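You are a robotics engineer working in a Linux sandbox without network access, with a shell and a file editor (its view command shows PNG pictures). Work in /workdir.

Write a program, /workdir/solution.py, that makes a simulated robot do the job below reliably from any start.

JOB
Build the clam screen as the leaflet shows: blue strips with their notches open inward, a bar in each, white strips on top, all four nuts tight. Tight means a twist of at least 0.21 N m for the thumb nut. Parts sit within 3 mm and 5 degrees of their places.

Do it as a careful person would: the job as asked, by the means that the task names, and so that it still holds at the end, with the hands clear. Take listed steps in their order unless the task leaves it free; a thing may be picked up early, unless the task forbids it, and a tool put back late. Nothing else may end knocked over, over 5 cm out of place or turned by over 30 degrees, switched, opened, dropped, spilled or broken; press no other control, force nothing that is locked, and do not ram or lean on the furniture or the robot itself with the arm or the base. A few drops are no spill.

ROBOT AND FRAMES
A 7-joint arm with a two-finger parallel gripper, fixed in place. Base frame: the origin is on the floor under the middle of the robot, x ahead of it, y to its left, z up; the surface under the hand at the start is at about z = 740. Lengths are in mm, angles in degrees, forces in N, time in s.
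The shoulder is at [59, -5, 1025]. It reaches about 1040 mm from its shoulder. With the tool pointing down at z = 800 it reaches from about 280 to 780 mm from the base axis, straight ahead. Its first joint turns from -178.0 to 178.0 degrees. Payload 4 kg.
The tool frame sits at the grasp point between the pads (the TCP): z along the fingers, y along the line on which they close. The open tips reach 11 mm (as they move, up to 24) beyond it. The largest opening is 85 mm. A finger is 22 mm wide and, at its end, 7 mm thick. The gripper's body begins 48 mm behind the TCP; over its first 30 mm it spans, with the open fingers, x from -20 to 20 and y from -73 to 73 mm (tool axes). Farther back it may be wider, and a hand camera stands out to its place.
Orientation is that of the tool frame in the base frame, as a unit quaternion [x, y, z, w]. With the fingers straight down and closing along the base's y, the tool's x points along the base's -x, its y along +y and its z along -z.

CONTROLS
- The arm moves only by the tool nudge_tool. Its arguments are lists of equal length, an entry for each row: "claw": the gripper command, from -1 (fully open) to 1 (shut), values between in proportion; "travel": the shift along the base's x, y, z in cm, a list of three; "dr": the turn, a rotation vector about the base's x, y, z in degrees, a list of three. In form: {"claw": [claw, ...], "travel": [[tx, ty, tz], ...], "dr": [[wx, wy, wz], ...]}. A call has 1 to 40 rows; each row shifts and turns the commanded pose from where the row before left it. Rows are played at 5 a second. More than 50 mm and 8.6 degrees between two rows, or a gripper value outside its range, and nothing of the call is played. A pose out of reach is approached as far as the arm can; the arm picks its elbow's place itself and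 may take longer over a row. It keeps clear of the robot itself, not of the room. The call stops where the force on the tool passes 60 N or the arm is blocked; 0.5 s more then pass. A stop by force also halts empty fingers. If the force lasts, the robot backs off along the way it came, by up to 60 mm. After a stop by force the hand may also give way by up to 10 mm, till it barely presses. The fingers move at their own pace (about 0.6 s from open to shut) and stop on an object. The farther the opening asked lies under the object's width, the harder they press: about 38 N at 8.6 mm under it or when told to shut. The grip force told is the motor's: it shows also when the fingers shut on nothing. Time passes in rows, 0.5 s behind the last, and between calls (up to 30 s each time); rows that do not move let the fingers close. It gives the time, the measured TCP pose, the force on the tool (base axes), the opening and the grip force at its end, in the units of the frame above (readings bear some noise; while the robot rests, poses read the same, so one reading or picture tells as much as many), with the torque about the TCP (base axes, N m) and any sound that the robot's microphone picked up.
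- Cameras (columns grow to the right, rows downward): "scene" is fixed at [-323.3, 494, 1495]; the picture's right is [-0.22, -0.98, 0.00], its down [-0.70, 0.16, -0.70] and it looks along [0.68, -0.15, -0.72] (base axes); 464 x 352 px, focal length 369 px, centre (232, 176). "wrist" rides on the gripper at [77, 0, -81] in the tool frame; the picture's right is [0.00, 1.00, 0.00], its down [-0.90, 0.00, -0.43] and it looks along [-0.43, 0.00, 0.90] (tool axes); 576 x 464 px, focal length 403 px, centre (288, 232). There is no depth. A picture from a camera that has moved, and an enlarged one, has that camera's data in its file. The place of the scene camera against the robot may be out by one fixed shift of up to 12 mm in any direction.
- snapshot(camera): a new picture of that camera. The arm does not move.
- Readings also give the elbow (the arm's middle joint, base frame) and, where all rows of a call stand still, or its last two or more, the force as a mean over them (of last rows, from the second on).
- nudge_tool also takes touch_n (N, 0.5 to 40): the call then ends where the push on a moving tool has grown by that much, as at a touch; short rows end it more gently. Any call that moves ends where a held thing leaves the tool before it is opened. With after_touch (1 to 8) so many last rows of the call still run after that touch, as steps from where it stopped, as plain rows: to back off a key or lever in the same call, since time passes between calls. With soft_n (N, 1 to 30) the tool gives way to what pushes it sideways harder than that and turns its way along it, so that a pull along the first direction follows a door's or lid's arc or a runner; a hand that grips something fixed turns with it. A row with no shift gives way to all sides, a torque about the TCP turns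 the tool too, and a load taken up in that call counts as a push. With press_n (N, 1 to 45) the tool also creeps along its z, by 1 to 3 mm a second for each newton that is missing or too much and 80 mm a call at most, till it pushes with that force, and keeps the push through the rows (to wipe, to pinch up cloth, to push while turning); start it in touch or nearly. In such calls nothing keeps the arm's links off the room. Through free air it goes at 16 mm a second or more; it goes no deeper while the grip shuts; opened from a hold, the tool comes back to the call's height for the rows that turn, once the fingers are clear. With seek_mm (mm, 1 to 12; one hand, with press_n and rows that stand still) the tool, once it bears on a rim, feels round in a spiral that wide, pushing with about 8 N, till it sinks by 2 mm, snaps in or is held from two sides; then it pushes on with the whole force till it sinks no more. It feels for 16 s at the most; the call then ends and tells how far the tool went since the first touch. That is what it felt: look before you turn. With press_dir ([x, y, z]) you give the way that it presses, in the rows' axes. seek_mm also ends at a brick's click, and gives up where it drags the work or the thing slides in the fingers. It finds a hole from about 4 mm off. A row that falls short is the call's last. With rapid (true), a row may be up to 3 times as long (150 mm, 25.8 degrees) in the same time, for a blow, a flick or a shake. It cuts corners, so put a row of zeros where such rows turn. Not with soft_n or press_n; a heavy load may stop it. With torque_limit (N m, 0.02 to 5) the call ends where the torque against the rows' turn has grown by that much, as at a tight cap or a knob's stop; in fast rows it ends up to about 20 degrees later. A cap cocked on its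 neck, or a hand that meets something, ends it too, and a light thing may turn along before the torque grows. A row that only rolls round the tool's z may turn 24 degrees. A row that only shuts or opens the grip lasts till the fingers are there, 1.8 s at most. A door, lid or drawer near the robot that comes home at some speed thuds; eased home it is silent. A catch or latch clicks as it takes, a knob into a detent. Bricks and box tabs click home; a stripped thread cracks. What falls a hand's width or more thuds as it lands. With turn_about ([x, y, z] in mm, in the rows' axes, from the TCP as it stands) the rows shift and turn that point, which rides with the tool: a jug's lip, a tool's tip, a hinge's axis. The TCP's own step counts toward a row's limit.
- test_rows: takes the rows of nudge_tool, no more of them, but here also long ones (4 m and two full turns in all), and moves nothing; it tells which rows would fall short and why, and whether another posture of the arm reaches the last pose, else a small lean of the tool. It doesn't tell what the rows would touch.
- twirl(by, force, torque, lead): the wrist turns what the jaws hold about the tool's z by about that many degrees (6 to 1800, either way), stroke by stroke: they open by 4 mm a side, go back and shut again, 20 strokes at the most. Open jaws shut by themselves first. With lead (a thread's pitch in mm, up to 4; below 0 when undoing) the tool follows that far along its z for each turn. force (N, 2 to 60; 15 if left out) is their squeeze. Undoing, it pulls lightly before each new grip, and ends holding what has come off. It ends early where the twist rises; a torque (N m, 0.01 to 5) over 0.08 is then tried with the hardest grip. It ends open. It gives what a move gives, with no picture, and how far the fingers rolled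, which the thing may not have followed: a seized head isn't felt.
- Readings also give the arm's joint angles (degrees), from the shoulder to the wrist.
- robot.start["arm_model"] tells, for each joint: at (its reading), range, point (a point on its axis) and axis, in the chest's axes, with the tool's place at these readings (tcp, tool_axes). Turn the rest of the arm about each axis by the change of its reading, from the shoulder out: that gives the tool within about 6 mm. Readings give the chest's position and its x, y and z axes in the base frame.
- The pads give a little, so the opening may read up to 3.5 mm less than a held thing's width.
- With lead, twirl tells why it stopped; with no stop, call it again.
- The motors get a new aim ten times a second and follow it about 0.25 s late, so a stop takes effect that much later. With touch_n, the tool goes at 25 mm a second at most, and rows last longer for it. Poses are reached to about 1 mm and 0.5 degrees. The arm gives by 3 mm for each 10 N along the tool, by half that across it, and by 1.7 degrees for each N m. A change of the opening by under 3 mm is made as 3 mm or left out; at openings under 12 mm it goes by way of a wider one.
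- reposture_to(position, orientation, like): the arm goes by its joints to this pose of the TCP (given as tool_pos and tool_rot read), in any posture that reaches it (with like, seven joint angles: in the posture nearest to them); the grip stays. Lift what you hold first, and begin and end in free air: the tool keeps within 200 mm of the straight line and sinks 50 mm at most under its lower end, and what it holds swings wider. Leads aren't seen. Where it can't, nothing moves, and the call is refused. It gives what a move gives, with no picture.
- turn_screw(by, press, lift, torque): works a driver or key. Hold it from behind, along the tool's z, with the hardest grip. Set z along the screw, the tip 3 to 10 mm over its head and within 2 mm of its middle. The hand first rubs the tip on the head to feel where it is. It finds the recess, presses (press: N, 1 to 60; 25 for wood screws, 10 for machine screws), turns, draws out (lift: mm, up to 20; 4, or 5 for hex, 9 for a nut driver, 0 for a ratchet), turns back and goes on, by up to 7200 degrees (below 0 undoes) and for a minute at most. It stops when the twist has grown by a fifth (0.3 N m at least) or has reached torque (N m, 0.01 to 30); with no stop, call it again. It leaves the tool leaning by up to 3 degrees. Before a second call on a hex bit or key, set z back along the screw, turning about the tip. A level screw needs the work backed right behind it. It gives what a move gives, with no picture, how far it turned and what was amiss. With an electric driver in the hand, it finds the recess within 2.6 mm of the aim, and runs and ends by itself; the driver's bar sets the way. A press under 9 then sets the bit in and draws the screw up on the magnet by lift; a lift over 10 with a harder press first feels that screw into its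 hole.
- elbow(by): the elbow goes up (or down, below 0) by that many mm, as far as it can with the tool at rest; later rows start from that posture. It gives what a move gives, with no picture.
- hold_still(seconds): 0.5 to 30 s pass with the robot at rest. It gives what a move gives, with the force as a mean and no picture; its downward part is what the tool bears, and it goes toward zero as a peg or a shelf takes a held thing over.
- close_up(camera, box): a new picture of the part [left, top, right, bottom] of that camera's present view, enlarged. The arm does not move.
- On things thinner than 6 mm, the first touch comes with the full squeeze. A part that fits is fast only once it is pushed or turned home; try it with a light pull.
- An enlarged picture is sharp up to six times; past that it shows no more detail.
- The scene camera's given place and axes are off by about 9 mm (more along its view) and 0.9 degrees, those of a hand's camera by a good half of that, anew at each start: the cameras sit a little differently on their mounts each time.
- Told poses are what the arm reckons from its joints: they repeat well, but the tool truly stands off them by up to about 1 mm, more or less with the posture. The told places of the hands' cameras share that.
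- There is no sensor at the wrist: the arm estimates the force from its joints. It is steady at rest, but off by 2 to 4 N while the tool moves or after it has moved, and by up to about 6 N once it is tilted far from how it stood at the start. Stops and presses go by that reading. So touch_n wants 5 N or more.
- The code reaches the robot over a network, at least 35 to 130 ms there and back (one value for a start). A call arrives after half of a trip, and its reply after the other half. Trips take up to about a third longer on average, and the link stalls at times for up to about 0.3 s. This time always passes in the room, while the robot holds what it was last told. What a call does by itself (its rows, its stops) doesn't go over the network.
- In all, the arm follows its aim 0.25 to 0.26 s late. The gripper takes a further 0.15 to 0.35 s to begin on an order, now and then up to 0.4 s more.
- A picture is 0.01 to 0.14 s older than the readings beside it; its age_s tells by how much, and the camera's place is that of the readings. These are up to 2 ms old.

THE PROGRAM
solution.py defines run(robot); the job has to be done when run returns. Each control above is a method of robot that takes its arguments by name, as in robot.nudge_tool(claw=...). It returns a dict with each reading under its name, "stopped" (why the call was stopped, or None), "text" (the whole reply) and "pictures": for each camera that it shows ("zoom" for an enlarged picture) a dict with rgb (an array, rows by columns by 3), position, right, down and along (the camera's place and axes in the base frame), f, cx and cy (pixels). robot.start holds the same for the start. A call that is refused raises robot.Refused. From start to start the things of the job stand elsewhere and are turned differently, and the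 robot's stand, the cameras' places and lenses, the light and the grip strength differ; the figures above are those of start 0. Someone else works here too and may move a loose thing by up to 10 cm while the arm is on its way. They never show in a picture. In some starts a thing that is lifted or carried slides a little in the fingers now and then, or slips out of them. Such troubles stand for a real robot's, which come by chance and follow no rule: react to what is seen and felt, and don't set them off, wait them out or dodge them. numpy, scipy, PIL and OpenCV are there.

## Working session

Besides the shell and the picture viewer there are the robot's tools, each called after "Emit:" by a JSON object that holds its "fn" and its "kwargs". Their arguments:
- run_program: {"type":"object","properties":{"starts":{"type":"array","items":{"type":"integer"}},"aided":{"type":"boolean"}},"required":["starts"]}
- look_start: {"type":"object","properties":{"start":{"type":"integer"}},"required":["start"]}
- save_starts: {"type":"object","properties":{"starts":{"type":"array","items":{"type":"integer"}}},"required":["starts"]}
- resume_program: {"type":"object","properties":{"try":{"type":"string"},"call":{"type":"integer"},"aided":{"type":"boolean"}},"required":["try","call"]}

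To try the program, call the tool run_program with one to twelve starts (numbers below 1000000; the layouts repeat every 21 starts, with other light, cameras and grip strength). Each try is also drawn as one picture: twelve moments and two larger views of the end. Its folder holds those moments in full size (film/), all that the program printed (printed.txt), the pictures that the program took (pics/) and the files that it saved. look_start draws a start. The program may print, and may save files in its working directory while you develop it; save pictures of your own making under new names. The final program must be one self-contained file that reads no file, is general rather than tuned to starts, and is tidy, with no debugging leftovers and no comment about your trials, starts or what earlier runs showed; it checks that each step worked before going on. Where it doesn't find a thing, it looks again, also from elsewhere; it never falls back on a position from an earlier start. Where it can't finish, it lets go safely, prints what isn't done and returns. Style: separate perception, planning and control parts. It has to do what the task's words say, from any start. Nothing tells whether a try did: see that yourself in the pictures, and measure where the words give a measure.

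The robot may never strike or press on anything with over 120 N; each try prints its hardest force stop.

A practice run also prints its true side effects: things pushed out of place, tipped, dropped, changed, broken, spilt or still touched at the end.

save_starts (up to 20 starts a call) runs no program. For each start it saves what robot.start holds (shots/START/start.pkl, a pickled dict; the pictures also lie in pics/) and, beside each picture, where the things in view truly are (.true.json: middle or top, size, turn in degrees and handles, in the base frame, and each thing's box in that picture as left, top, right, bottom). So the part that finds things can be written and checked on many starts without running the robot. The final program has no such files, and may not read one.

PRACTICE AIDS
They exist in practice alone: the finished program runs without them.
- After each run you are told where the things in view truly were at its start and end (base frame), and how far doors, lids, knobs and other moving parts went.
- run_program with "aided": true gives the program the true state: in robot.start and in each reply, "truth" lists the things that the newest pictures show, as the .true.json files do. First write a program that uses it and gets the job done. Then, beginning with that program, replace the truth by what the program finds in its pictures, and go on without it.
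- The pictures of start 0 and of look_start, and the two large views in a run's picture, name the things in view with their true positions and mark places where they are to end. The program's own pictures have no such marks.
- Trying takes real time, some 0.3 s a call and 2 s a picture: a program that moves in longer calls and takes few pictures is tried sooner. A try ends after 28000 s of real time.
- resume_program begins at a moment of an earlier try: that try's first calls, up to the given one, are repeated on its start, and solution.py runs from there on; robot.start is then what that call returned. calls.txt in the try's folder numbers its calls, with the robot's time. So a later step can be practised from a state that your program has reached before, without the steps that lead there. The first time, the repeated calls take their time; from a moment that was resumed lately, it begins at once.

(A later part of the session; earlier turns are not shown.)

```bash
cd /workdir && cat src/30_plan.py src/40_arm.py
```

```text
# ------------------------------------------------------------------ planning

TRANSIT = TABLE + 105.0
HOVER = 26.0
OPENINGS = {"blue": (40, 34, 30), "white": (40, 34, 30), "bar": (24, 20), "nut": (44, 38)}
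MARKS = {"blue": (STUD_X, 15.2), "white": (STUD_X, 10.0), "bar": (91.5, 10.0)}
PITCHES = (0, -7, 7, -14, 14, -20, 20)
ROLLS = {"blue": (0, -7, 7), "white": (0, -7, 7), "bar": (0, -8, 8, -15, 15), "nut": (0,)}
SWING = (-30, -20, -10, 0, 15, 25, 35, 45, 55)
ROOM = {"blue": 24.0, "white": 24.0, "bar": 40.0, "nut": 24.0}
ROOM_SLACK = 10.0
TIP_HEIGHT = {"blue": 2.7, "white": 2.5, "bar": -0.7, "nut": 5.5}

SURVEY = ([(azimuth, 560, 1290, 0, 34, 0) for azimuth in (96, 68, 40, 12, -16, -44)]
          + [(azimuth, 455, 1200, 0, 8, 0) for azimuth in (-40, -6, 28, 62, 96)])


def seats():
    """All places to fill, in the frame's axes and in the leaflet's order."""
    rails = [Part(kind, Pose((0, side * STUD_Y, SEAT[kind])), side * (kind == "blue"))
             for kind in ("blue", "white") for side in (1, -1)]
    bars = [Part("bar", Pose.level(x, 0, SEAT["bar"], 90)) for x in NOTCHES]
    nuts = [Part("nut", Pose((x * STUD_X, y * STUD_Y, STUD_TOP - NUT_ENTRY)))
            for x, y in ((1, 1), (-1, -1), (-1, 1), (1, -1))]
    return rails[:2] + bars + rails[2:] + nuts


def beside(seat):
    """Where a held part waits so that one picture shows both it and the frame, in the frame's axes."""
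    inward = -np.sign(seat.pose.p[1]) * np.array([0.0, 1.0, 0.0])
    shift = {"bar": (25, 0), "nut": (-40, 0)}.get(seat.kind, (25, 45))
    return seat.pose.moved(shift[0] * seat.pose.R[:, 0] + shift[1] * inward).at_height(STUD_TOP + 12)


def finger_points(opening):
    inner, tip = opening / 2, fingertip(opening)
    levels = ((tip, 0), (tip, 7), (tip / 2, 10), (0, 0), (-8, 14), (-16, 23), (-25, 32), (-36, 36))
    return np.vstack([lattice((-11, 0, 11), (-inner - y, inner + y), z) for z, y in levels])


HAND_BODY = np.vstack([
    lattice((-20, 20), np.linspace(-73, 73, 7), (-48, -78)),
    lattice((55, 80, 102), (-25, 0, 25), (-68, -112)),
    *[50 * unit(np.arange(0.0, 360.0, 30.0)) - depth * UP for depth in (100, 160, 220, 300)]])


def frame_boxes(frame):
    boxes = end_plates(frame)
    for half in (frame, frame @ Pose.level(heading=180)):
        boxes.append(Box(half, (-FRAME_HALF[0], RAIL_INNER, 0), (*FRAME_HALF, RAIL_TOP)))
        boxes += [Box(half @ Pose((x, STUD_Y, 0)), (-4, -4, 0), (4, 4, STUD_TOP)) for x in (-STUD_X, STUD_X)]
    return boxes


def leaflet_boxes(leaflet):
    board = leaflet @ Pose(R=euler("y", np.degrees(np.arctan2(LEAFLET_DEPTH, LEAFLET_TOP))))
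    return [Box(board, (0, -LEAFLET_HALF, 0), (80, LEAFLET_HALF, np.hypot(LEAFLET_DEPTH, LEAFLET_TOP))),
            Box(leaflet, (0, -LEAFLET_HALF, 0), (LEAFLET_DEPTH + 20, LEAFLET_HALF, 12))]


def swept(frame, goal, margin=0.0):
    """The areas that the frame covers on its way to goal."""
    return [frame_area(frame.toward(goal, share), margin) for share in np.linspace(0, 1, 5)]


ROBOT_BASE = Box(Pose(), (-200, -80, 0), (125, 240, 1100))


@dataclass
class Grasp:
    """How to take a part and where it then goes; sight, pick and hold are the tool in the part's axes."""
    part: Part
    sight: Pose
    pick: Pose
    hold: Pose
    opening: float
    seat: Part


class Reach:
    """What the arm can do, from its link lengths, with the elbow up."""

    def __init__(self, start):
        model = start["arm_model"]
        points = np.array(model["point"] + [model["tcp"]]) + start["chest position"]
        self.shoulder = np.r_[points[0, :2], points[1, 2]]
        self.upper, self.fore, self.hand = np.linalg.norm(points[[3, 5, 7]] - points[[1, 3, 5]], axis=1)
        self.shortfalls = []

    def azimuth(self, point):
        return bearing(point - self.shoulder)

    def joints(self, tool):
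        """The joint angles for a pose, or None if the wrist is too far or too near."""
        wrist = tool((0, 0, -self.hand)) - self.shoulder
        distance, radial = np.linalg.norm(wrist), unit(bearing(wrist))
        if not 280 < distance < self.upper + self.fore - 12:
            return None
        rise = np.arcsin(wrist[2] / distance) + np.arccos(
            (self.upper ** 2 + distance ** 2 - self.fore ** 2) / (2 * self.upper * distance))
        upper, sideways = np.cos(rise) * radial + np.sin(rise) * UP, np.cross(UP, radial)
        forearm = (wrist - self.upper * upper) / self.fore
        x, y, z = tool.R.T
        return np.degrees([np.arctan2(radial[1], radial[0]), np.pi / 2 - rise, 0, np.arccos(upper @ forearm),
                           np.arctan2(z @ sideways, z @ np.cross(sideways, forearm)), np.arccos(z @ forearm),
                           np.arctan2(y @ forearm, x @ forearm)])

    def excess(self, joints):
        """By how many degrees a posture goes beyond what the arm follows reliably."""
        if joints is None:
            return 60.0
        lean, swing, bend = joints[1], abs(joints[4]), joints[5]
        return max(0.0, (10 - lean) / 4, swing - 65, 12 - bend, bend - 108)

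    def effort(self, tool):
        """How awkward a pose is: 0 when easy, more where the arm has fallen short, infinite when out of reach."""
        joints = self.joints(tool)
        if self.excess(joints) > 0:
            return np.inf
        elbow, swing, bend, twist = np.abs(joints[3:])
        strain = (ramp(elbow, 36, 21) + ramp(elbow, 130, 140) + ramp(swing, 30, 65) + ramp(bend, 30, 12)
                  + ramp(twist, 135, 180) + ramp(twist, 110, 150) * ramp(bend, 80, 100))
        failures = sum(np.linalg.norm(tool.p - other.p) < 90 and np.linalg.norm(tool.turn_to(other)) < 25
                       for other in self.shortfalls)
        return float(2 * strain + twist / 200 + 5 * failures)

    def stance(self, tool, twist_near=0.0):
        """(azimuth, radius, height, twist, pitch, roll) of a pose."""
        azimuth = self.azimuth(tool.p)
        heading, pitch, roll = hand_angles(tool)
        twist = twist_near + wrap(heading - azimuth - twist_near)
        return np.array([azimuth, span(tool.p, self.shoulder), tool.p[2], twist, pitch, roll])

    def pose(self, stance):
        azimuth, radius, height, twist, pitch, roll = stance
        return hand_pose(self.shoulder + radius * unit(azimuth), azimuth + twist, pitch, roll).at_height(height)


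class Planner:
    """Chooses viewpoints, grasps, routes and resting places that are in reach and clear."""

    def __init__(self, scene, eye, reach):
        self.scene, self.eye, self.reach = scene, eye, reach
        self.failed_picks = []

    def obstacles(self, but=None):
        scene, boxes = self.scene, [ROBOT_BASE]
        if scene.leaflet:
            boxes += leaflet_boxes(scene.leaflet)
        if scene.frame:
            boxes += frame_boxes(scene.frame) + [part.box for part in scene.covers]
        return boxes + [part.box for part in scene.loose if part is not but]

    def clearance(self, tools, opening, held=None, but=None, boxes=None):
        own = np.vstack([HAND_BODY, finger_points(opening)] + ([held.outline(count=21)] if held else []))
        points = np.vstack([tool(own) for tool in tools])
        return min(box.distance(points) for box in boxes or self.obstacles(but))

    # routes

    def route(self, start, wrist_angle, goal, opening, held):
        """Poses from start to goal: up to carrying height, round the robot, and down."""
        a = self.reach.stance(start, wrist_angle)
        b = self.reach.stance(goal, a[3])
        if abs(b[3]) > 185:
            b = self.reach.stance(goal)
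        first, last = (np.r_[s[:2], max(s[2], TRANSIT), s[3:]] for s in (a, b))
        wanted = min(12.0, self.clearance([self.reach.pose(s) for s in (first, last)], opening, held) - 1)
        best = None
        for via in self._detours(first, last, held):
            poses = self._through([first, *via, last])
            merit = min(wanted, self.clearance(poses, opening, held))
            merit -= 5 * max(self.reach.excess(self.reach.joints(pose)) for pose in poses[1:] or poses)
            if best is None or merit > best[0]:
                best = merit, via
            if merit >= wanted:
                break
        return self._through([a, first, *best[1], last, b])[1:]

    @staticmethod
    def _detours(first, last, held):
        yield []
        for height, radius in ((0, 520), (0, 450), (0, 380), (0, 600), (TABLE + 200, 480), (TABLE + 330, 520)):
            out, back = (np.r_[s[0], radius, max(s[2], height), s[3], s[4:] * bool(held)] for s in (first, last))
            yield [out, back]
            yield [out, np.r_[out[:3], back[3:]], back]
            yield [out, np.r_[back[:3], out[3:]], back]

    def _through(self, stances):
        poses = [self.reach.pose(stances[0])]
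        for a, b in zip(stances, stances[1:]):
            azimuth, radius, height, twist, pitch, roll = b - a
            length = np.linalg.norm((np.radians(azimuth) * max(a[1], b[1]), radius, height))
            count = int(np.ceil(max(length / 42, np.hypot(azimuth + twist, np.hypot(pitch, roll)) / 7.5) - 1e-3))
            poses += [self.reach.pose(a + (b - a) * k / count) for k in range(1, count + 1)]
        return poses

    # viewpoints

    def viewpoint(self, points, distance, heading, slants=(), held=None):
        """A pose that shows these points, or else their middle part, with little turning from heading.

        It looks down from above, or aslant along one of the level directions in slants.
        """
        middle = (points.min(0) + points.max(0)) / 2
        for share in (1.0, 0.85, 0.7, 0.5):
            options = self._viewpoints(middle, share * (points - middle), distance, heading, slants)
            for cost, tool in sorted(options, key=lambda option: option[0]):
                if cost < np.inf and self.clearance([tool], FULL_OPENING, held) > 20:
                    return tool
        raise Trouble("there is no place to look from")

    def _viewpoints(self, middle, offsets, distance, heading, slants):
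        asides = (0, -0.4, 0.4) if slants else (0,)
        for turn, pitch, aside in itertools.product(range(-180, 180, 20), range(-25, 46, 10), asides):
            hand = hand_pose((0, 0, 0), heading + turn, pitch)
            camera = hand @ self.eye.mount
            ray = camera.R @ (aside, -0.19, 1) / np.linalg.norm((aside, 0.19, 1))
            slant = min((4 * abs(ray @ way - 0.42) for way in slants), default=np.hypot(*ray[:2]))
            for farther in (1.0, 1.2, 1.45):
                tool = hand.moved(middle - farther * distance * ray - camera.p)
                local = (tool @ self.eye.mount).inverse(middle + offsets)
                right, down = (local[:, :2] / local[:, 2:]).T
                if np.abs(right).max() < 0.62 and -0.52 < down.min() and down.max() < 0.15:
                    yield self.reach.effort(tool) + 3 * slant + 2 * farther + abs(turn) / 250, tool
                    break

    def calibration_poses(self):
        """Poses that show the frame's nearest corners from close by, with the hand turned different ways."""
        corners = self.scene.frame(lattice((-STUD_X + 20, STUD_X - 20), (-STUD_Y + 15, STUD_Y - 15), RAIL_TOP))
        corner = min(corners, key=lambda point: abs(span(point, self.reach.shoulder) - 470))
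        poses = []
        for twist, distance, pitch in ((0, 220, 15), (-100, 190, 10), (-100, 135, 0), (100, 135, 0), (100, 190, 10)):
            hand = hand_pose((0, 0, 0), self.reach.azimuth(corner) + twist, pitch)
            camera = hand @ self.eye.mount
            tool = hand.moved(corner - distance * camera.R @ (0, -0.15, 0.99) - camera.p)
            tool = tool.at_height(max(tool.p[2], TRANSIT))
            if self.reach.effort(tool) < np.inf and self.clearance([tool], FULL_OPENING) > 15:
                poses.append(tool)
        return poses

    def upright(self, point, heading):
        """The easier of the two upright tool poses at this point that lie along heading."""
        return min((hand_pose(point, heading + turn) for turn in (0, 180)), key=self.reach.effort)

    # grasps

    def can_take(self, part, seat):
        """Whether a part can be taken for this seat as it lies, and hasn't been missed there twice."""
        with contextlib.suppress(Trouble):
            return self.misses_on(part) < 2 and bool(self.grasp([part], seat))
        return False

    def easiest(self, parts, seat):
        try:
            return self.grasp(parts, seat)[0]
        except Trouble:
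            return min(parts, key=lambda part: abs(span(part.pose.p, self.reach.shoulder) - 500))

    def tool_on(self, part, pitch, roll, opening):
        """The tool in a part's axes: the tips low on it, and its hole or end in the camera's sight."""
        hand = hand_pose((0, 0, 0), 0, pitch, roll)
        tip = hand((0, 0, fingertip(SIZE[part.kind][1])))
        lowest = hand(finger_points(opening))[:, 2].min()
        floor = 1.5 - (RACK_LIFT if part.pose.p[2] > TABLE + 1 and part.kind == "bar" else 0)
        z = max(TIP_HEIGHT[part.kind] - tip[2] - (part.kind == "nut") * 0.15 * abs(pitch), floor - lowest)
        pad = hand((0, 0, (z - SIZE[part.kind][2] * 0.6) / -hand.R[2, 2]))
        if part.kind == "nut":
            return hand.moved((-pad[0], -pad[1], z))
        farthest = 26.0 if part.kind == "bar" else 95.0
        x = min(self.sighting(part, hand.at_height(z)).p[0], farthest - pad[0])
        return hand.moved((x, -pad[1], z))

    def sighting(self, part, tool):
        """The tool shifted along a part until the part's hole or end is well inside the picture."""
        if part.kind not in MARKS:
            return tool
        mark_x, mark_z = MARKS[part.kind]
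        camera = tool @ self.eye.mount
        ray = camera.R @ (0, -0.42, 1)
        return tool.moved((mark_x - camera.p[0] - ray[0] * (camera.p[2] - mark_z) / -ray[2], 0, 0))

    def grasp(self, parts, seat=None):
        """The easiest way to take one of these parts such that it can then go to this seat."""
        kind, options = parts[0].kind, []
        turns = range(0, 360, 30) if kind == "nut" else (0, 180)
        for pitch in PITCHES:
            hold = self.tool_on(parts[0], pitch, 0, OPENINGS[kind][0])
            ways = [(self._seat_effort(way, hold), way) for way in map(seat.turned, turns)] if seat else [(0, None)]
            for part, turn, roll in itertools.product(parts, turns, ROLLS[kind]):
                turned = part.turned(turn)
                cost, way = min((item for item in ways if not (seat and turned.wall) or item[1].wall == turned.wall),
                                key=lambda item: item[0])
                if cost < np.inf:
                    tool = turned.pose @ self.tool_on(part, pitch, roll, OPENINGS[kind][0])
                    cost += (abs(pitch) / 7) ** 1.5 / 2 + abs(roll) / (10 if kind == "bar" else 2.5)
                    cost += max(self.reach.effort(tool), self.reach.effort(tool.at_height(TRANSIT)))
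                    cost += 4 * (1 - part.score) + self._doubt(tool)
< truncated lines 299-305 >
...        sight = self.sighting(part, pick.moved(HOVER * UP))
                    tools = [turned.pose @ tool for tool in (pick, pick.moved(8 * UP), pick.moved(HOVER * UP), sight)]
                    if self.clearance(tools, opening, but=part) > margin:
                        return part, Grasp(turned, sight, pick, self.tool_on(part, pitch, 0, opening), opening, way)
        raise Trouble(f"found no way to take the {kind}")

    def rough_grasp(self, part):
        """The tool pose and opening for taking a strip or bar that lies anyhow."""
        kind, options = part.kind, []
        for pitch, roll, opening in itertools.product(PITCHES + (-32, 32), ROLLS[kind], OPENINGS[kind]):
            hold = self.tool_on(part, pitch, roll, opening)
            for turn, shift in itertools.product((0, 180), np.linspace(-0.42, 0.42, 13) * SIZE[kind][0]):
                tool = part.turned(turn).pose @ hold.moved((shift - hold.p[0], 0, 0))
                options.append((abs(pitch) / 10 + abs(roll) / 5 + (shift / 60) ** 2, tool, opening))
        return self._roomiest(options)

    def righting_grasp(self, nut):
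        """The tool pose and opening for taking a fallen nut, and the pitch to swing to before letting it go.

        The swing leaves the nut to drop upright, or from upside down onto its rim. Where there is no room
        for that, the nut is only carried off as it lies.
        """
        tilt, middle, options = nut.pose.tilt, nut.pose((0, 0, np.mean(WHEEL[1:]))), []
        floor = max(TABLE, nut.pose(nut_outline())[:, 2].min() - 5)
        for turn, first in itertools.product(range(0, 360, 15), SWING):
            heading = bearing(nut.pose.R[:, 2]) + turn
            hand = hand_pose((0, 0, 0), heading, first)
            tool = hand.moved(middle - hand((0, 0, fingertip(2 * WHEEL[0]) - 9)))
            tool = tool.moved(max(0, floor + 1.5 - tool(finger_points(2 * WHEEL[0]))[:, 2].min()) * UP)
            skew = 8 * abs(hand.R[:, 1] @ nut.pose.R[:, 2])
            for last in SWING:
                left = (hand_pose((0, 0, 0), heading, last) @ hand.inverse @ nut.pose).tilt
                gains = left < 25 or left < tilt - 72
                if gains or last == first:
                    cost = skew + (left / 10 if gains else 10 + tilt / 20) + (abs(first) + abs(last)) / 40
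                    options += [(cost, tool, opening, last) for opening in (44, 38, 33)]
        return self._roomiest(options)

    def _roomiest(self, options):
        """The best of (cost, tool, opening, ...) once effort and lack of room count too; without its cost."""
        rated = [(cost + max(self.reach.effort(tool), self.reach.effort(tool.at_height(TRANSIT)))
                  + self._doubt(tool) - opening / 10, tool, opening, *rest) for cost, tool, opening, *rest in options]
        best, least = None, np.inf
        for cost, tool, opening, *rest in sorted(rated, key=lambda option: option[0]):
            if cost >= least:
                break
            cost += 2 * max(0, 4 - self.clearance([tool.moved(rise * UP) for rise in (0, 8, HOVER)], opening))
            if cost < least:
                best, least = (tool, opening, *rest), cost
        if best is None:
            raise Trouble("can't reach the fallen part")
        return best

    def misses_on(self, part):
        """How many picks have failed where this part lies."""
        return sum(part.box.distance(np.r_[failed.p[:2], part.axis[:, 2].mean()]) < 12 for failed in self.failed_picks)

    def _doubt(self, tool):
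        """Extra cost of a pick for each that failed at the same place, more so if it was turned the same."""
        return sum(1 + (np.linalg.norm(tool.turn_to(failed)) < 5)
                   for failed in self.failed_picks if span(tool.p, failed.p) < 18)

    def _seat_effort(self, seat, hold):
        frame = self.scene.frame
        tools = [frame @ seat.pose @ hold, frame @ beside(seat) @ hold]
        if self.clearance(tools, OPENINGS[seat.kind][0], boxes=leaflet_boxes(self.scene.leaflet)) < 8:
            return np.inf
        return max(self.reach.effort(tool) for tool in tools + [tools[0].at_height(TRANSIT)])

    # moving the frame, and things out of its way

    def workable(self, frame, spare=0.0):
        """Whether the upright hand can turn right round over each stud."""
        for stud in frame(lattice((-STUD_X, STUD_X), (-STUD_Y, STUD_Y), SEAT["nut"] + 28)):
            outward = unit(self.reach.azimuth(stud))
            for shift in (spare * outward + 30 * UP, -spare * outward):
                if np.isinf(self.reach.effort(hand_pose(stud + shift, bearing(outward)))):
                    return False
            sweep = stud + 106 * unit(np.arange(0.0, 360.0, 10.0)) + 68 * UP
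            if leaflet_boxes(self.scene.leaflet)[0].distance(sweep) < 8 + spare:
                return False
        return True

    def frame_move(self):
        """The workable place that the frame can be drawn to most easily, with only nuts in the way."""
        frame, best, least = self.scene.frame, None, np.inf
        steps = lattice(np.arange(-200, 201, 8), np.arange(-200, 201, 8), np.arange(-27, 28, 3))
        lengths = np.linalg.norm(steps * (1, 1, 2.5), axis=1)
        for k in np.argsort(lengths):
            if lengths[k] > least:
                break
            goal = Pose.level(*(frame.p[:2] + steps[k, :2]), TABLE, frame.heading + steps[k, 2])
            corners = goal(lattice(*[(-half, half) for half in FRAME_HALF], 0))
            if self.scene.inset(corners).min() > 5 and self.workable(goal, 8.0):
                cost = lengths[k] + sum(4 * lack if lack <= ROOM_SLACK else 40 if part.kind == "nut" else np.inf
                                        for part, lack in self._crowding(goal))
                if cost < least:
                    best, least = goal, cost
        if best is None:
            raise Trouble("found no place for the frame within reach")
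        return best

    def _crowding(self, goal):
        """Each loose part, with how much of the room beside it the frame would take on its way to goal."""
        areas = swept(self.scene.frame, goal)
        for part in self.scene.loose:
            gaps = [area.distance(part.outline()) for area in areas]
            yield part, max(0.0, min(gaps[0], ROOM[part.kind]) - min(gaps))

    def in_the_way(self, goal):
        return [part for part, lack in self._crowding(goal) if lack > ROOM_SLACK]

    def frame_hold(self, goal):
        """The tool, in the frame's axes, for drawing the frame to goal, and the width that it grips.

        A bare frame is taken by a rail, one with parts on it by an end plate.
        """
        if self.scene.fitted:
            width, middle = FRAME_HALF[0] - PLATE_INNER, (FRAME_HALF[0] + PLATE_INNER) / 2
            holds = [hand_pose((x, 0, 40), heading) for x in (-middle, middle) for heading in (90, 270)]
        else:
            width = FRAME_HALF[1] - RAIL_INNER
            holds = [hand_pose((x, y, 30), heading)
                     for x, y, heading in itertools.product((0, -40, 40, -80, 80), (-STUD_Y, STUD_Y), (0, 180))]
        frame, options = self.scene.frame, []
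        for hold in holds:
            if self.clearance([frame @ hold], width + 16) > 3:
                effort = max(self.reach.effort((place @ hold).at_height(TRANSIT)) for place in (frame, goal))
                options.append((effort + abs(hold.p[0]) / 40, hold))
        cost, hold = min(options, key=lambda option: option[0], default=(np.inf, None))
        if np.isinf(cost):
            raise Trouble("can't reach the frame")
        return hold, width

    def free_spot(self, held, frame):
        """A place on bare table for the held part, off the frame's way to this place; None if there is none."""
        best, least = None, np.inf
        for cost, x, y, heading in self._vacancies(held, frame):
            if cost >= least:
                break
            place = Pose.level(x, y, TABLE, heading)
            tool = place @ held.pose.inverse
            cost += 1.5 * (self.reach.effort(tool.at_height(TRANSIT)) + self.reach.effort(tool))
            if cost < least and self.clearance([tool], OPENINGS[held.kind][0]) > 8:
                best, least = place, cost
        return best

    def _vacancies(self, held, frame):
        """Rows of (cost, x, y, heading) where a part could lie; the roomy ones near the frame first."""
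        scene, around = self.scene, np.arange(-17, 18) * CELL
        room = np.min([box.distances(SURROUNDINGS) for box in self.obstacles() + swept(scene.frame, frame, 6.0)], 0)
        inset = scene.inset(SURROUNDINGS)
        merit = np.where(scene.bare & (room > 6) & (inset > 2), np.minimum(room, 38) + np.minimum(inset, 28), 0)
        radius, way = (np.linalg.norm((SURROUNDINGS - point)[..., :2], axis=-1) for point in (self.reach.shoulder, frame.p))
        rows = []
        for heading in range(0, 360, 15):
            footprint = held.at(Pose.level(heading=heading)).box.distances(plan_grid(around, around, 0)) < 9
            worst = cv2.erode(merit, footprint.astype(np.uint8))
            free = (worst > 0) & (330 < radius) & (radius < 770)
            rows.append(np.c_[(way / 300 - worst / 8)[free], SURROUNDINGS[free, :2], np.full(free.sum(), heading)])
        rows = np.vstack(rows)
        return rows[rows[:, 0].argsort()]

# ------------------------------------------------------------------- control

class Arm:
    """Plays poses on the robot, and keeps track of the pose that it is commanded to."""

    TOUCH = 8.0

    def __init__(self, robot):
        self.robot = robot
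        self.opening, self.holding = FULL_OPENING, False
        self._read(robot.start)

    def _read(self, reply, aim=None):
        self.pose = Pose(reply["tool_pos"], Rotation.from_quat(reply["tool_rot"]).as_matrix())
        self.width, self.joints = reply["width"], reply["joint angles"]
        self.aim = self.pose if aim is None or reply["stopped"] else aim
        return reply

    def _play(self, poses, openings=None, **options):
        """Runs through the poses, a row each; returns why it was stopped, if it was."""
        openings = openings or [self.opening] * len(poses)
        self.holding &= openings[-1] == 0
        for k in range(0, len(poses), 40):
            path, self.opening = [self.aim] + poses[k:k + 40], openings[k:k + 40][-1]
            stopped = self._read(self.robot.nudge_tool(
                claw=[1 - 2 * opening / FULL_OPENING for opening in openings[k:k + 40]],
                travel=[((b.p - a.p) / 10).tolist() for a, b in zip(path, path[1:])],
                dr=[a.turn_to(b).tolist() for a, b in zip(path, path[1:])], **options), path[-1])["stopped"]
            if (self.holding and self.width < 5) or "left the tool" in (stopped or ""):
                self.holding = False
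                raise Slip("the part slipped out of the fingers")
            if stopped:
                return stopped
        return None

    @staticmethod
    def _line(start, goal, pace):
        count = max(np.linalg.norm(goal.p - start.p) / pace, np.linalg.norm(start.turn_to(goal)) / 7.5, 1)
        return [start.toward(goal, share) for share in np.linspace(0, 1, int(np.ceil(count)) + 1)[1:]]

    def follow(self, poses, opening=None):
        """Moves through free air and comes to rest; a new opening is taken at carrying height."""
        poses = self._line(self.aim, poses[0], 45) + poses[1:] + poses[-1:] * 2
        high = np.maximum.accumulate([pose.p[2] > TRANSIT - 2 for pose in poses])
        stopped = self._play(poses, [opening if up and opening is not None else self.opening for up in high])
        miss, turn = np.linalg.norm(self.pose.p - self.aim.p), np.linalg.norm(self.aim.turn_to(self.pose))
        self.aim = self.aim.toward(self.pose, 1.0 if miss > 2 or turn > 0.6 else 0.3)
        if stopped:
            raise Trouble(f"the arm was stopped: {stopped}")
        if miss > 12 or turn > 5:
            raise Shortfall("the arm fell short of its goal")

    def move(self, goal, pace=40.0):
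        self.follow(self._line(self.aim, goal, pace))

    def rise(self, height, pace=25.0):
        self.move(self.aim.moved(height * UP), pace)

    def settle(self, goal, mark=(0, 0, 0)):
        """Brings this point of the tool exactly to goal; always from above, because of the joints' friction."""
        above = goal.moved(8 * UP)
        for _ in range(5):
            self.follow(self._line(self.aim, above, 40) + self._line(above, goal, 4))
            if span(self.pose(mark), goal(mark)) < 0.55 and np.abs(self.pose.turn_to(goal)).max() < 0.2:
                return

    def feel(self, *goals, pace=4.0, force=TOUCH):
        """Moves gently through these poses; returns whether a touch ended the move."""
        poses = [pose for a, b in zip((self.aim,) + goals, goals) for pose in self._line(a, b, pace)]
        return bool(self._play(poses, touch_n=force))

    def lower_to(self, height, pace=4.0, force=TOUCH):
        return self.feel(self.aim.at_height(height), pace=pace, force=force)

    def seek(self, radius):
        """Presses down and feels round for a hole."""
        self._play([self.aim] * 4, press_n=9, seek_mm=radius, press_dir=[0, 0, -1])
        self.aim = self.pose

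    def circle(self):
        """Moves in widening rounds, bearing down so slightly that the thing below isn't dragged along."""
        low = self.aim.moved(-1.2 * UP)
        rounds = np.linspace(0.7, 3.0, 36)[:, None] * unit(36.0 * np.arange(36))
        self._play([low.moved(shift) for shift in rounds] + [low] * 3)

    def sway(self, reach):
        """Presses down lightly while the hand goes to and fro by this level vector."""
        shares = np.r_[0, 0:3, 3, 3:-3:-1, -3, -3:1, 0] / 3
        self._play([self.aim.moved(share * reach) for share in shares], press_n=8, press_dir=[0, 0, -1])
        self.aim = self.pose

    def grip(self, opening):
        """Opens or shuts the fingers; returns their width."""
        self._play([self.aim], [opening])
        self.holding = opening == 0 and self.width > 5
        return self.width

    def straighten(self, joints):
        """Takes this posture again if the elbow has wandered aside and the robot finds a way."""
        if abs(self.joints[2]) > 35 or self.joints[5] < 0:
            with contextlib.suppress(self.robot.Refused):
                self._read(self.robot.reposture_to(position=self.aim.p.tolist(), like=joints.tolist(),
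                                                   orientation=Rotation.from_matrix(self.aim.R).as_quat().tolist()))

    def twirl(self, torque):
        """Screws a nut on for some strokes; returns the turn and whether the torque was reached."""
        reply = self._read(self.robot.twirl(by=1800, lead=THREAD, torque=torque))
        self.opening = self.width
        return abs(reply["fingers rolled"]), "torque asked for" in (reply["stopped"] or "")
```

```bash
cd /workdir && cat src/50_build.py
```

```text
# ------------------------------------------------------------------- the job

GRIP_WIDTH = {"blue": 22.0, "white": 22.0, "bar": 10.0, "nut": 26.5}
NUT_TORQUE, NUT_TORQUE_LEAST = 0.4, 0.28
WALL_SHOWN = 1.8  # how much of the blue wall a seated bar leaves in sight, at the least


class Builder:
    """Carries out the leaflet's steps and checks each of them."""

    def __init__(self, robot):
        self.arm = Arm(robot)
        self.eye = Eye(robot, self.arm)
        self.scene = Scene()
        self.reach = Reach(robot.start)
        self.planner = Planner(self.scene, self.eye, self.reach)
        self.todo = seats()
        self.site = None      # where the frame was found to be within reach
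        self.held = None      # the part in the fingers, in the tool's axes
        self.origin = None    # the tool's pose when it was taken off the table
        self.seat = None      # its seat, turned the way that it goes in
        self.lost = None      # a part that has fallen, about where it should be
        self.attempt = 0      # how often the present step has failed
        self.shaken = False   # whether something has fallen on the frame since its bars were checked
        self.placed = False   # whether a part has been left on the seat that is next to do

    def build(self):
        self.get_bearings()
        while self.todo:
            self.retry(self.fit, 12)
            self.scene.fitted.append(self.todo.pop(0))
            self.placed = False

    def retry(self, step, times):
        for self.attempt in range(times):
            try:
                return step()
            except Trouble as trouble:
                self.recover(trouble)
                if self.attempt == times - 1:
                    raise

    def recover(self, trouble):
        """Takes note of a lost part, and lets go of anything that was caught by mistake."""
        if isinstance(trouble, Slip) and self.held:
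            part, self.held = self.held.within(self.arm.pose), None
            self.placed = part.kind == self.todo[0].kind and span(part.pose.p, self.scene.frame(self.todo[0].pose.p)) < 10
            if not self.placed:
                self.lost = part.at(Pose.level(*part.pose.p[:2], TABLE, part.pose.heading))
        if not self.held and self.arm.pose.p[2] < TRANSIT - 3 and self.arm.opening == 0:
            self.arm.grip(self.arm.width + 12)

    # looking

    def travel(self, goal, opening=None):
        arm = self.arm
        route = self.planner.route(arm.aim, arm.joints[6], goal, max(arm.width, opening or 0), self.held)
        try:
            arm.follow(route, opening)
        except Shortfall:
            self.reach.shortfalls.append(goal)
            raise

    def look_from(self, tool):
        with contextlib.suppress(Shortfall):
            self.travel(tool, None if self.held else FULL_OPENING)
        if not self.held and self.arm.pose.p[2] > TRANSIT + 60:
            self.arm.straighten(self.reach.joints(tool))
        return self.eye.look()

    def look_at(self, points, distance, slants=()):
        """A view of these points; from another place each time that the step is tried again."""
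        heading, distance = self.arm.pose.heading + 25 * self.attempt, distance * (1 + 0.06 * (self.attempt % 3))
        return self.look_from(self.planner.viewpoint(points, distance, heading, slants, self.held))

    def survey(self, shift=0.0):
        return [self.look_from(self.reach.pose(np.add(stance, (-shift, -shift, 0, 0, 0, 0)))) for stance in SURVEY]

    def get_bearings(self):
        """Finds everything, and learns from the frame how the camera sits on the hand."""
        views = []
        for shift in (0, 14, 7):
            views += self.survey(shift)
            self.eye.tie_to_arm(views)
            if self.scene.note_fixtures(views):
                break
        else:
            raise Trouble("can't find the frame and the leaflet")
        self.retry(self.calibrate, 6)
        frame = self.scene.frame
        self.scene.note_fixtures(views)
        self.scene.frame = frame
        for view in views:
            self.scene.note_parts(view)
        self.scene.note_covered_table()

    def calibrate(self):
        views = [self.spot_frame()]
        for tool in self.planner.calibration_poses():
            views.append(self.look_from(tool))
            self.scene.frame = self.eye.calibrate(views, self.scene.frame, (14, 8, 4, 2, 1) if len(views) < 4 else (4, 2, 1))
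        self.eye.tie_to_arm(views)

    def spot_frame(self):
        """Looks at the whole frame, following it if it has been moved."""
        for distance, within in ((330, 120), (420, 200), (480, 400)):
            known = self.scene.frame
            view = self.look_at(known(lattice(*[(-half, half) for half in FRAME_HALF], RAIL_TOP)), distance)
            view = view.without([self.held.within(view.tool)] if self.held else [])
            for _, pose in Chart(view, self.scene.inset).find("frame", known.p, within)[:1]:
                self.scene.frame = Pose.level(*pose.p[:2], TABLE, known.heading + wrap(pose.heading - known.heading, 180))
                if span(pose.p, known.p) < 30:
                    return view
        raise Trouble("can't find the frame")

    def find_frame(self):
        view = self.spot_frame()
        self.scene.frame = Gauge(view).frame(self.scene.frame, self.scene.covers, 4.0)
        return view

    # the frame

    def frame_in_reach(self):
        """Whether all work on the frame can be done where it is; once that is so, a slight shift doesn't count."""
        frame, site = self.scene.frame, self.site
        if site and span(frame.p, site.p) < 8 and abs(site.turn_to(frame)[2]) < 2:
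            return True
        self.site = frame if self.planner.workable(frame) else None
        return self.site is not None

    def bring_frame_in_reach(self):
        for _ in range(10):
            if self.frame_in_reach():
                return
            self.clear_or_draw()
        raise DeadEnd("can't bring the frame within reach")

    def clear_or_draw(self):
        """Takes one nut out of the frame's way or, if none is, draws the frame nearer."""
        goal = self.planner.frame_move()
        blocking = self.planner.in_the_way(goal)
        if blocking and not self.held:
            nuts = [nut for nut in self.look_for(blocking[0]) if span(nut.pose.p, blocking[0].pose.p) < 25]
            if not nuts:
                return
            self.pick(nuts, None)
        if self.held:
            self.scene.loose.append(self.set_down(goal))
            return
        self.scene.note_parts(self.find_frame())
        if self.planner.in_the_way(goal):
            return
        hold, width = self.planner.frame_hold(goal)
        tool = self.scene.frame @ hold
        self.travel(tool.moved(40 * UP), width + 16)
        if self.arm.lower_to(tool.p[2]) or abs(self.arm.grip(0) - width) > 4:
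            raise Trouble("didn't get hold of the frame")
        self.arm.move(goal @ hold, pace=8)
        self.scene.frame = goal
        self.arm.grip(width + 16)
        self.find_frame()

    # taking parts

    def look_for(self, part):
        """Looks at the place of a loose part; returns the parts of its kind that are seen whole there."""
        view = self.look_at(part.outline(12), 300)
        self.scene.forget(part)
        seen = [other for other in self.scene.note_parts(view) if other.kind == part.kind]
        if part.kind == "blue":
            for other in seen:
                other.wall = Gauge(view).wall_side(other.pose)
        return seen

    def find(self, seat):
        """Parts for this seat, freshly seen; if none is where it was, the table is searched."""
        for shift in (None, 5, 14, 9):
            views = self.survey(shift) if shift else []
            for view in views:
                self.scene.note_parts(view)
            for _ in range(COUNT[seat.kind] + 2):
                known = self.scene.of_kind(seat.kind)
                if known and (seen := self.look_for(self.planner.easiest(known, seat))):
                    return seen
            strangers = [part for view in views if (part := self.scene.stranger_in(view, seat.kind))]
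            if strangers and shift > 5:
                self.lost = max(strangers, key=lambda part: part.score - 0.1 * self.planner.misses_on(part))
                raise Trouble(f"a {seat.kind} part lies askew")
        raise DeadEnd(f"can't find a loose {seat.kind} part")

    def fetch(self, seat):
        """Finds and takes a part for this seat; one that can't be taken as it lies counts as fallen."""
        parts = self.find(seat)
        handy = [part for part in parts if self.planner.can_take(part, seat)]
        if not handy:
            self.lost = min(parts, key=self.planner.misses_on)
            self.scene.forget(self.lost)
            raise Trouble(f"the {seat.kind} part lies awkwardly")
        self.pick(handy, seat)

    def pick(self, parts, seat):
        """Takes the easiest of these parts, in a way that suits the seat."""
        source, grasp = self.planner.grasp(parts, seat)
        try:
            self.held = self.close_on(grasp)
        except Trouble:
            self.planner.failed_picks.append(grasp.part.pose @ grasp.pick)
            raise
        self.seat = grasp.seat
        if source in self.scene.loose:
            self.origin = self.arm.pose
        self.scene.forget(source)
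        self.arm.rise(24, pace=8)

    def close_on(self, grasp):
        """Measures the part from close by and shuts the fingers on it; returns it in the tool's axes."""
        part, arm = grasp.part, self.arm
        self.travel(part.pose @ grasp.sight, grasp.opening)
        for _ in range(3):
            measured = Gauge(self.eye.look()).part(part, held=False)
            part = part.at(Pose.level(*measured.p[:2], part.pose.p[2], measured.heading))
            sight = part.pose @ grasp.sight
            if span(sight.p, arm.aim.p) < 4 and abs(arm.aim.turn_to(sight)[2]) < 2:
                break
            arm.move(sight)
        tool = part.pose @ grasp.pick
        arm.feel(tool.moved((HOVER - 4) * UP), tool, pace=6)
        rest = arm.pose.p[2] - tool.p[2]
        if rest > 3 and grasp.pick(finger_points(grasp.opening))[:, 2].min() + rest > 3.5:
            raise Trouble(f"the fingers met something beside the {part.kind} part")
        if rest > 2:
            arm.move(arm.aim.at_height(arm.pose.p[2]))
        if not -3.5 < arm.grip(0) - GRIP_WIDTH[part.kind] < 2.5:
            raise Trouble(f"missed the {part.kind} part")
        return part.at(grasp.hold.moved(rest * UP).inverse)

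    def gauge_held(self, view):
        """Measures how the held part sits. Across the pads it can only be in the middle, and a bar in line."""
        grip = Gauge(view).part(self.held.within(view.tool), held=True).inverse @ view.tool
        x, y, z = grip.p
        if abs(y) > 3:
            raise Trouble(f"the {self.held.kind} part sits askew in the fingers")
        turn = self.held.pose.R.T if self.held.kind == "bar" else grip.R
        self.held = self.held.at(Pose((x, 0, z), turn).inverse)

    def let_go(self, opening):
        self.arm.grip(opening)
        self.held = None

    def set_down(self, frame):
        """Puts the held part on a free spot, off the frame's way to this place, or else back where it lay."""
        place = self.planner.free_spot(self.held, frame)
        tool = place @ self.held.pose.inverse if place else self.origin
        self.travel(tool.moved(HOVER * UP))
        self.arm.lower_to(tool.p[2] - 2, pace=3)
        part = self.held.within(tool)
        self.let_go(OPENINGS[part.kind][0 if part.kind == "nut" else -1])
        return part.at(Pose.level(*part.pose.p[:2], TABLE, part.pose.heading))

    # fallen parts

    def retrieve(self):
        """Finds where the lost part has landed, and moves it till it lies the right way up and in the open."""
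        for _ in range(6):
            sightings = self.sight_lost()
            if not sightings:
                break
            part = nut_lie(sightings) if self.lost.kind == "nut" else triangulate(sightings)
            flat = self.scene.lying_flat([view for view, _ in sightings], part)
            if flat and self.planner.can_take(flat, self.todo[0] if flat.kind == self.todo[0].kind else None):
                self.scene.loose.append(flat)
                break
            if part.kind == "nut":
                self.grab_to_right(part, *self.planner.righting_grasp(part))
            else:
                self.grab(part, *self.planner.rough_grasp(part))
            self.lost = self.set_down(self.scene.frame)
        self.lost = None

    def sight_lost(self):
        """Views of the lost part from above and from its sides, each with the part as seen; none if it isn't near."""
        view = self.look_at(self.lost.outline(80), 340)
        first = self.scene.stranger_in(view, self.lost.kind, self.lost.pose.p, 170)
        if first is None:
            return []
        self.lost, sightings = first, [(view, first)]
        self.shaken |= frame_area(self.scene.frame).distance(first.outline()) < 20
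        for side in (0, 120, 240) if first.kind == "nut" else (90, 270):
            view = self.look_at(first.outline(20), 240, [unit(first.pose.heading + side)])
            if part := self.scene.stranger_in(view, first.kind, first.pose.p, 36):
                sightings.append((view, part))
        return sightings

    def grab(self, part, tool, opening):
        """Takes hold of a part whose pose is only roughly known, reaching deeper after each miss."""
        room = tool(finger_points(GRIP_WIDTH[part.kind]))[:, 2].min() - TABLE - 1
        deeper = min(1 + 3 * self.planner.misses_on(part), room)
        self.planner.failed_picks.append(tool)
        self.travel(tool.moved(HOVER * UP), opening)
        self.arm.lower_to(tool.p[2] - deeper, pace=3)
        if not 6 < self.arm.grip(0) < GRIP_WIDTH[part.kind] + 4:
            raise Trouble(f"missed the fallen {part.kind} part")
        self.origin = self.arm.pose
        self.held = part.within(self.origin.inverse)
        self.arm.rise(30, pace=8)

    def grab_to_right(self, nut, tool, opening, pitch):
        """Takes a fallen nut, and notes it as if it were held level when the hand has this pitch."""
        self.grab(nut, tool, opening)
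        swung = hand_pose(self.origin.p, hand_angles(self.origin)[0], pitch)
        points = (swung @ self.held.pose)(nut_outline())
        lowest = min(points[:, 2].min(), swung(finger_points(self.arm.width))[:, 2].min() - 2)
        self.held = nut.at(swung.inverse @ Pose.level(*points.mean(0)[:2], lowest, swung.heading))

    # fitting parts

    def fit(self):
        """Fills the next seat. Further attempts look for the frame anew, and some take a fresh grip."""
        seat = self.todo[0]
        if self.attempt:
            self.find_frame()
        if self.held and (self.attempt % 3 == 2 or self.lost or not self.frame_in_reach()):
            self.lost = self.set_down(self.scene.frame)
        if self.lost:
            self.retrieve()
        self.bring_frame_in_reach()
        insert, finish = {"bar": (self.seat_bar, self.check_bar), "nut": (self.seat_nut, self.tighten)}.get(
            seat.kind, (self.seat_strip, self.check_strip))
        if not self.placed:
            if not self.held:
                if self.shaken and seat.kind == "white":
                    self.review_bars()
                self.fetch(seat)
            self.line_up()
            insert()
            self.placed = True
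        finish(seat)

    def tool_for(self, place):
        """The tool's pose that puts the held part at this place in the frame's axes."""
        return self.scene.frame @ place @ self.held.pose.inverse

    def line_up(self):
        """Measures the held part and the frame in one picture."""
        self.travel(self.tool_for(beside(self.seat)))
        view = self.eye.look()
        self.gauge_held(view)
        self.scene.frame = Gauge(view).frame(self.scene.frame, self.scene.covers + [self.held.within(view.tool)])

    def hover(self, height):
        """Holds the part exactly over its seat, with its underside this far above the table."""
        mark = self.held.pose((STUD_X if self.held.kind in ("blue", "white") else 0, 0, 0))
        self.arm.settle(self.tool_for(self.seat.pose.at_height(height)), mark)

    def underside(self):
        """How high the held part is above the table."""
        return (self.arm.pose @ self.held.pose).p[2] - TABLE

    def lower_held(self, height, pace=4.0, force=Arm.TOUCH):
        self.arm.lower_to(self.arm.pose.p[2] + height - self.underside(), pace, force)

    def work_down(self, height):
        """Lowers the held strip, circling where a hole catches; returns whether both got down to this height."""
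        holes = lattice((-STUD_X, STUD_X), 0, 0)
        for attempt in range(5):
            if attempt:
                self.arm.circle()
            self.lower_held(min(height, self.underside() - 1), pace=2, force=7)
            view = self.eye.look()
            self.gauge_held(view)
            if self.held.within(view.tool).pose(holes)[:, 2].max() < TABLE + height + 3:
                return True
        return False

    def work_home(self):
        """Works the held strip over the studs' shoulders; if one end stays up, lifts it level again.

        A hole that rests on a shoulder only tips the strip in the fingers, too slightly to be felt or seen.
        """
        home = SEAT[self.seat.kind]
        self.work_down(STUD_SHOULDER - 5.5)
        self.arm.circle()
        self.lower_held(home - 1, force=10)
        if self.underside() < home + 4:
            return True
        self.gauge_held(self.eye.look())
        self.arm.move(self.tool_for(self.seat.pose.at_height(STUD_SHOULDER + 3)), pace=4)
        self.gauge_held(self.eye.look())
        return False

    def seat_strip(self):
        self.hover(STUD_TOP + 4)
        if not self.work_down(STUD_TOP - 8):
            raise Trouble("the strip didn't pass over both studs")
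        if not any(self.work_home() for _ in range(3)):
            raise Trouble("the strip catches on a stud's shoulder")
        if self.seat.kind == "blue":
            outward = self.scene.frame.R[:, 1] * np.sign(self.seat.pose.p[1])
            self.arm.feel(self.arm.aim.moved(1.2 * outward), pace=0.6)
        self.let_go(36)

    def seat_bar(self):
        self.hover(SEAT["bar"] + 14)
        self.lower_held(SEAT["bar"] - 3, pace=3)
        if self.underside() > SEAT["bar"] + 2.2:
            self.arm.sway(3 * self.scene.frame.R[:, 1])
        if self.underside() > SEAT["bar"] + 3:
            raise Trouble("the bar didn't drop into its notches")
        self.let_go(22)

    def seat_nut(self):
        """Sets the nut on its stud. Feeling for the stud may draw the frame along."""
        self.hover(STUD_TOP + 4)
        entered = STUD_TOP - NUT_ENTRY + 2.5
        self.lower_held(STUD_TOP - NUT_ENTRY - 3, pace=2)
        if self.underside() > entered:
            self.arm.seek(3)
        if self.underside() > entered:
            raise Trouble("the nut didn't find the stud")
        drawn = self.held.within(self.arm.pose).pose.p - self.scene.frame(self.seat.pose.p)
        self.scene.frame = self.scene.frame.moved(drawn * (1, 1, 0))
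        self.let_go(44)

    # checking and finishing parts

    def missing(self, seat):
        """Notes that the seat is empty after all, and that its part may lie nearby."""
        self.placed, self.lost = False, seat.within(self.scene.frame)
        return Trouble(f"the {seat.kind} part isn't on its seat")

    def take_off(self, part, seat):
        self.pick([part], seat)
        self.placed = False

    def inspect(self, seat, distance, slanted):
        """Looks at a seat; returns a gauge for the picture, and the part as it should lie."""
        part = seat.within(self.scene.frame)
        view = self.look_at(part.outline(8), distance, [side * part.pose.R[:, 1] for side in (-1, 1) if slanted])
        self.scene.frame = Gauge(view).frame(self.scene.frame, self.scene.covers + [part])
        return Gauge(view), seat.within(self.scene.frame)

    def check_strip(self, seat):
        """Sees that the strip lies flat, and makes sure by touch if the picture leaves a doubt."""
        gauge, strip = self.inspect(seat, 240, slanted=True)
        lift = gauge.strip_lift(strip)
        if lift is None:
            raise self.missing(seat)
        if lift > 2 and not any(self.press_home(strip, way) for way in (90, 0, 45, 135)):
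            self.take_off(strip, seat)
            raise Trouble(f"the {seat.kind} strip binds on the studs")

    def press_home(self, strip, way):
        """Presses on a strip's ends and rubs those that hang on a stud; returns whether both were down."""
        down = True
        for x in (22 - STUD_X, STUD_X - 22):
            if self.touch_top(strip.pose((x, 0, SIZE[strip.kind][2])), strip.pose.heading, 14) > 4:
                self.arm.sway(2.5 * unit(strip.pose.heading + way))
                down = False
        return down

    def check_bar(self, seat):
        gauge, bar = self.inspect(seat, 200, slanted=False)
        wall = gauge.wall_beyond(bar)
        if wall is None:
            raise self.missing(seat)
        if wall < WALL_SHOWN:
            self.take_off(bar, seat)
            raise Trouble("the bar rests on a wall")

    def review_bars(self):
        """Checks the bars again while they lie open; one that has been knocked out becomes the next to do."""
        fitted = self.scene.fitted
        for seat in [seat for seat in fitted if seat.kind == "bar" and fitted[-1].kind == "bar"]:
            gauge, bar = self.inspect(seat, 200, slanted=False)
            if (gauge.wall_beyond(bar) or 0) < WALL_SHOWN:
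                fitted.remove(seat)
                self.todo.insert(0, seat)
                self.placed = True
                raise Trouble("a bar has left its notches")
        self.shaken = False

    def touch_top(self, point, heading, force=Arm.TOUCH):
        """Presses the shut fingers down onto a point; returns how far above it they stop."""
        tool = self.planner.upright(point + fingertip(0) * UP, heading)
        self.travel(tool.at_height(TRANSIT), 0)
        self.arm.lower_to(tool.p[2] - 5, force=force)
        return self.arm.pose.p[2] - tool.p[2]

    def tighten(self, seat):
        nut = seat.within(self.scene.frame)
        nut = nut.at(Pose.level(*nut.pose.p, self.arm.pose.heading))
        grip = self.planner.tool_on(nut, 0, 0, 44)
        self.travel((nut.pose @ grip).at_height(TRANSIT), 44)
        try:
            tool = Gauge(self.eye.look()).part(nut, held=False) @ grip
        except Trouble:
            raise self.missing(seat) from None
        self.arm.settle(tool.moved(16 * UP))
        self.arm.lower_to(tool.p[2])
        if self.arm.pose.p[2] > tool.p[2] + 3:
            raise Trouble("the fingers met something beside the nut")
        way = seat.pose.p[2] - SEAT["nut"]
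        if self.screw_down(way) < way - 1.5:
            top = np.r_[tool.p[:2], TABLE + SEAT["nut"] + SIZE["nut"][2]]
            if self.touch_top(top, self.arm.pose.heading) > 3.3:
                raise Trouble("the nut has stuck before reaching the strip")

    def screw_down(self, way):
        """Turns the nut till it is tight; returns how far along the thread the fingers have turned.

        Beyond the nut's whole way they can only be slipping, and the lesser torque will do.
        """
        gone = 0.0
        for _ in range(6):
            turn, tight = self.arm.twirl(NUT_TORQUE if gone < way + 0.6 else NUT_TORQUE_LEAST)
            gone += turn / 360 * THREAD
            if tight:
                return gone
        raise Trouble("the nut doesn't get tight")

    def withdraw(self):
        """Puts down what is still held, and takes the hand up and clear of the work."""
        if self.held:
            self.set_down(self.scene.frame)
        self.travel(self.reach.pose((self.reach.azimuth(self.arm.pose.p), 470, TABLE + 330, 0, 0, 0)))


def run(robot):
    builder = Builder(robot)
    try:
        builder.build()
    except (Trouble, DeadEnd, robot.Refused) as trouble:
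        missing = ", ".join(seat.kind for seat in builder.todo)
        print(f"Not finished: {trouble}. Still to fit: {missing}.")
    try:
        builder.retry(builder.withdraw, 3)
    except (Trouble, robot.Refused) as trouble:
        print(f"Could not withdraw the hand: {trouble}.")
```

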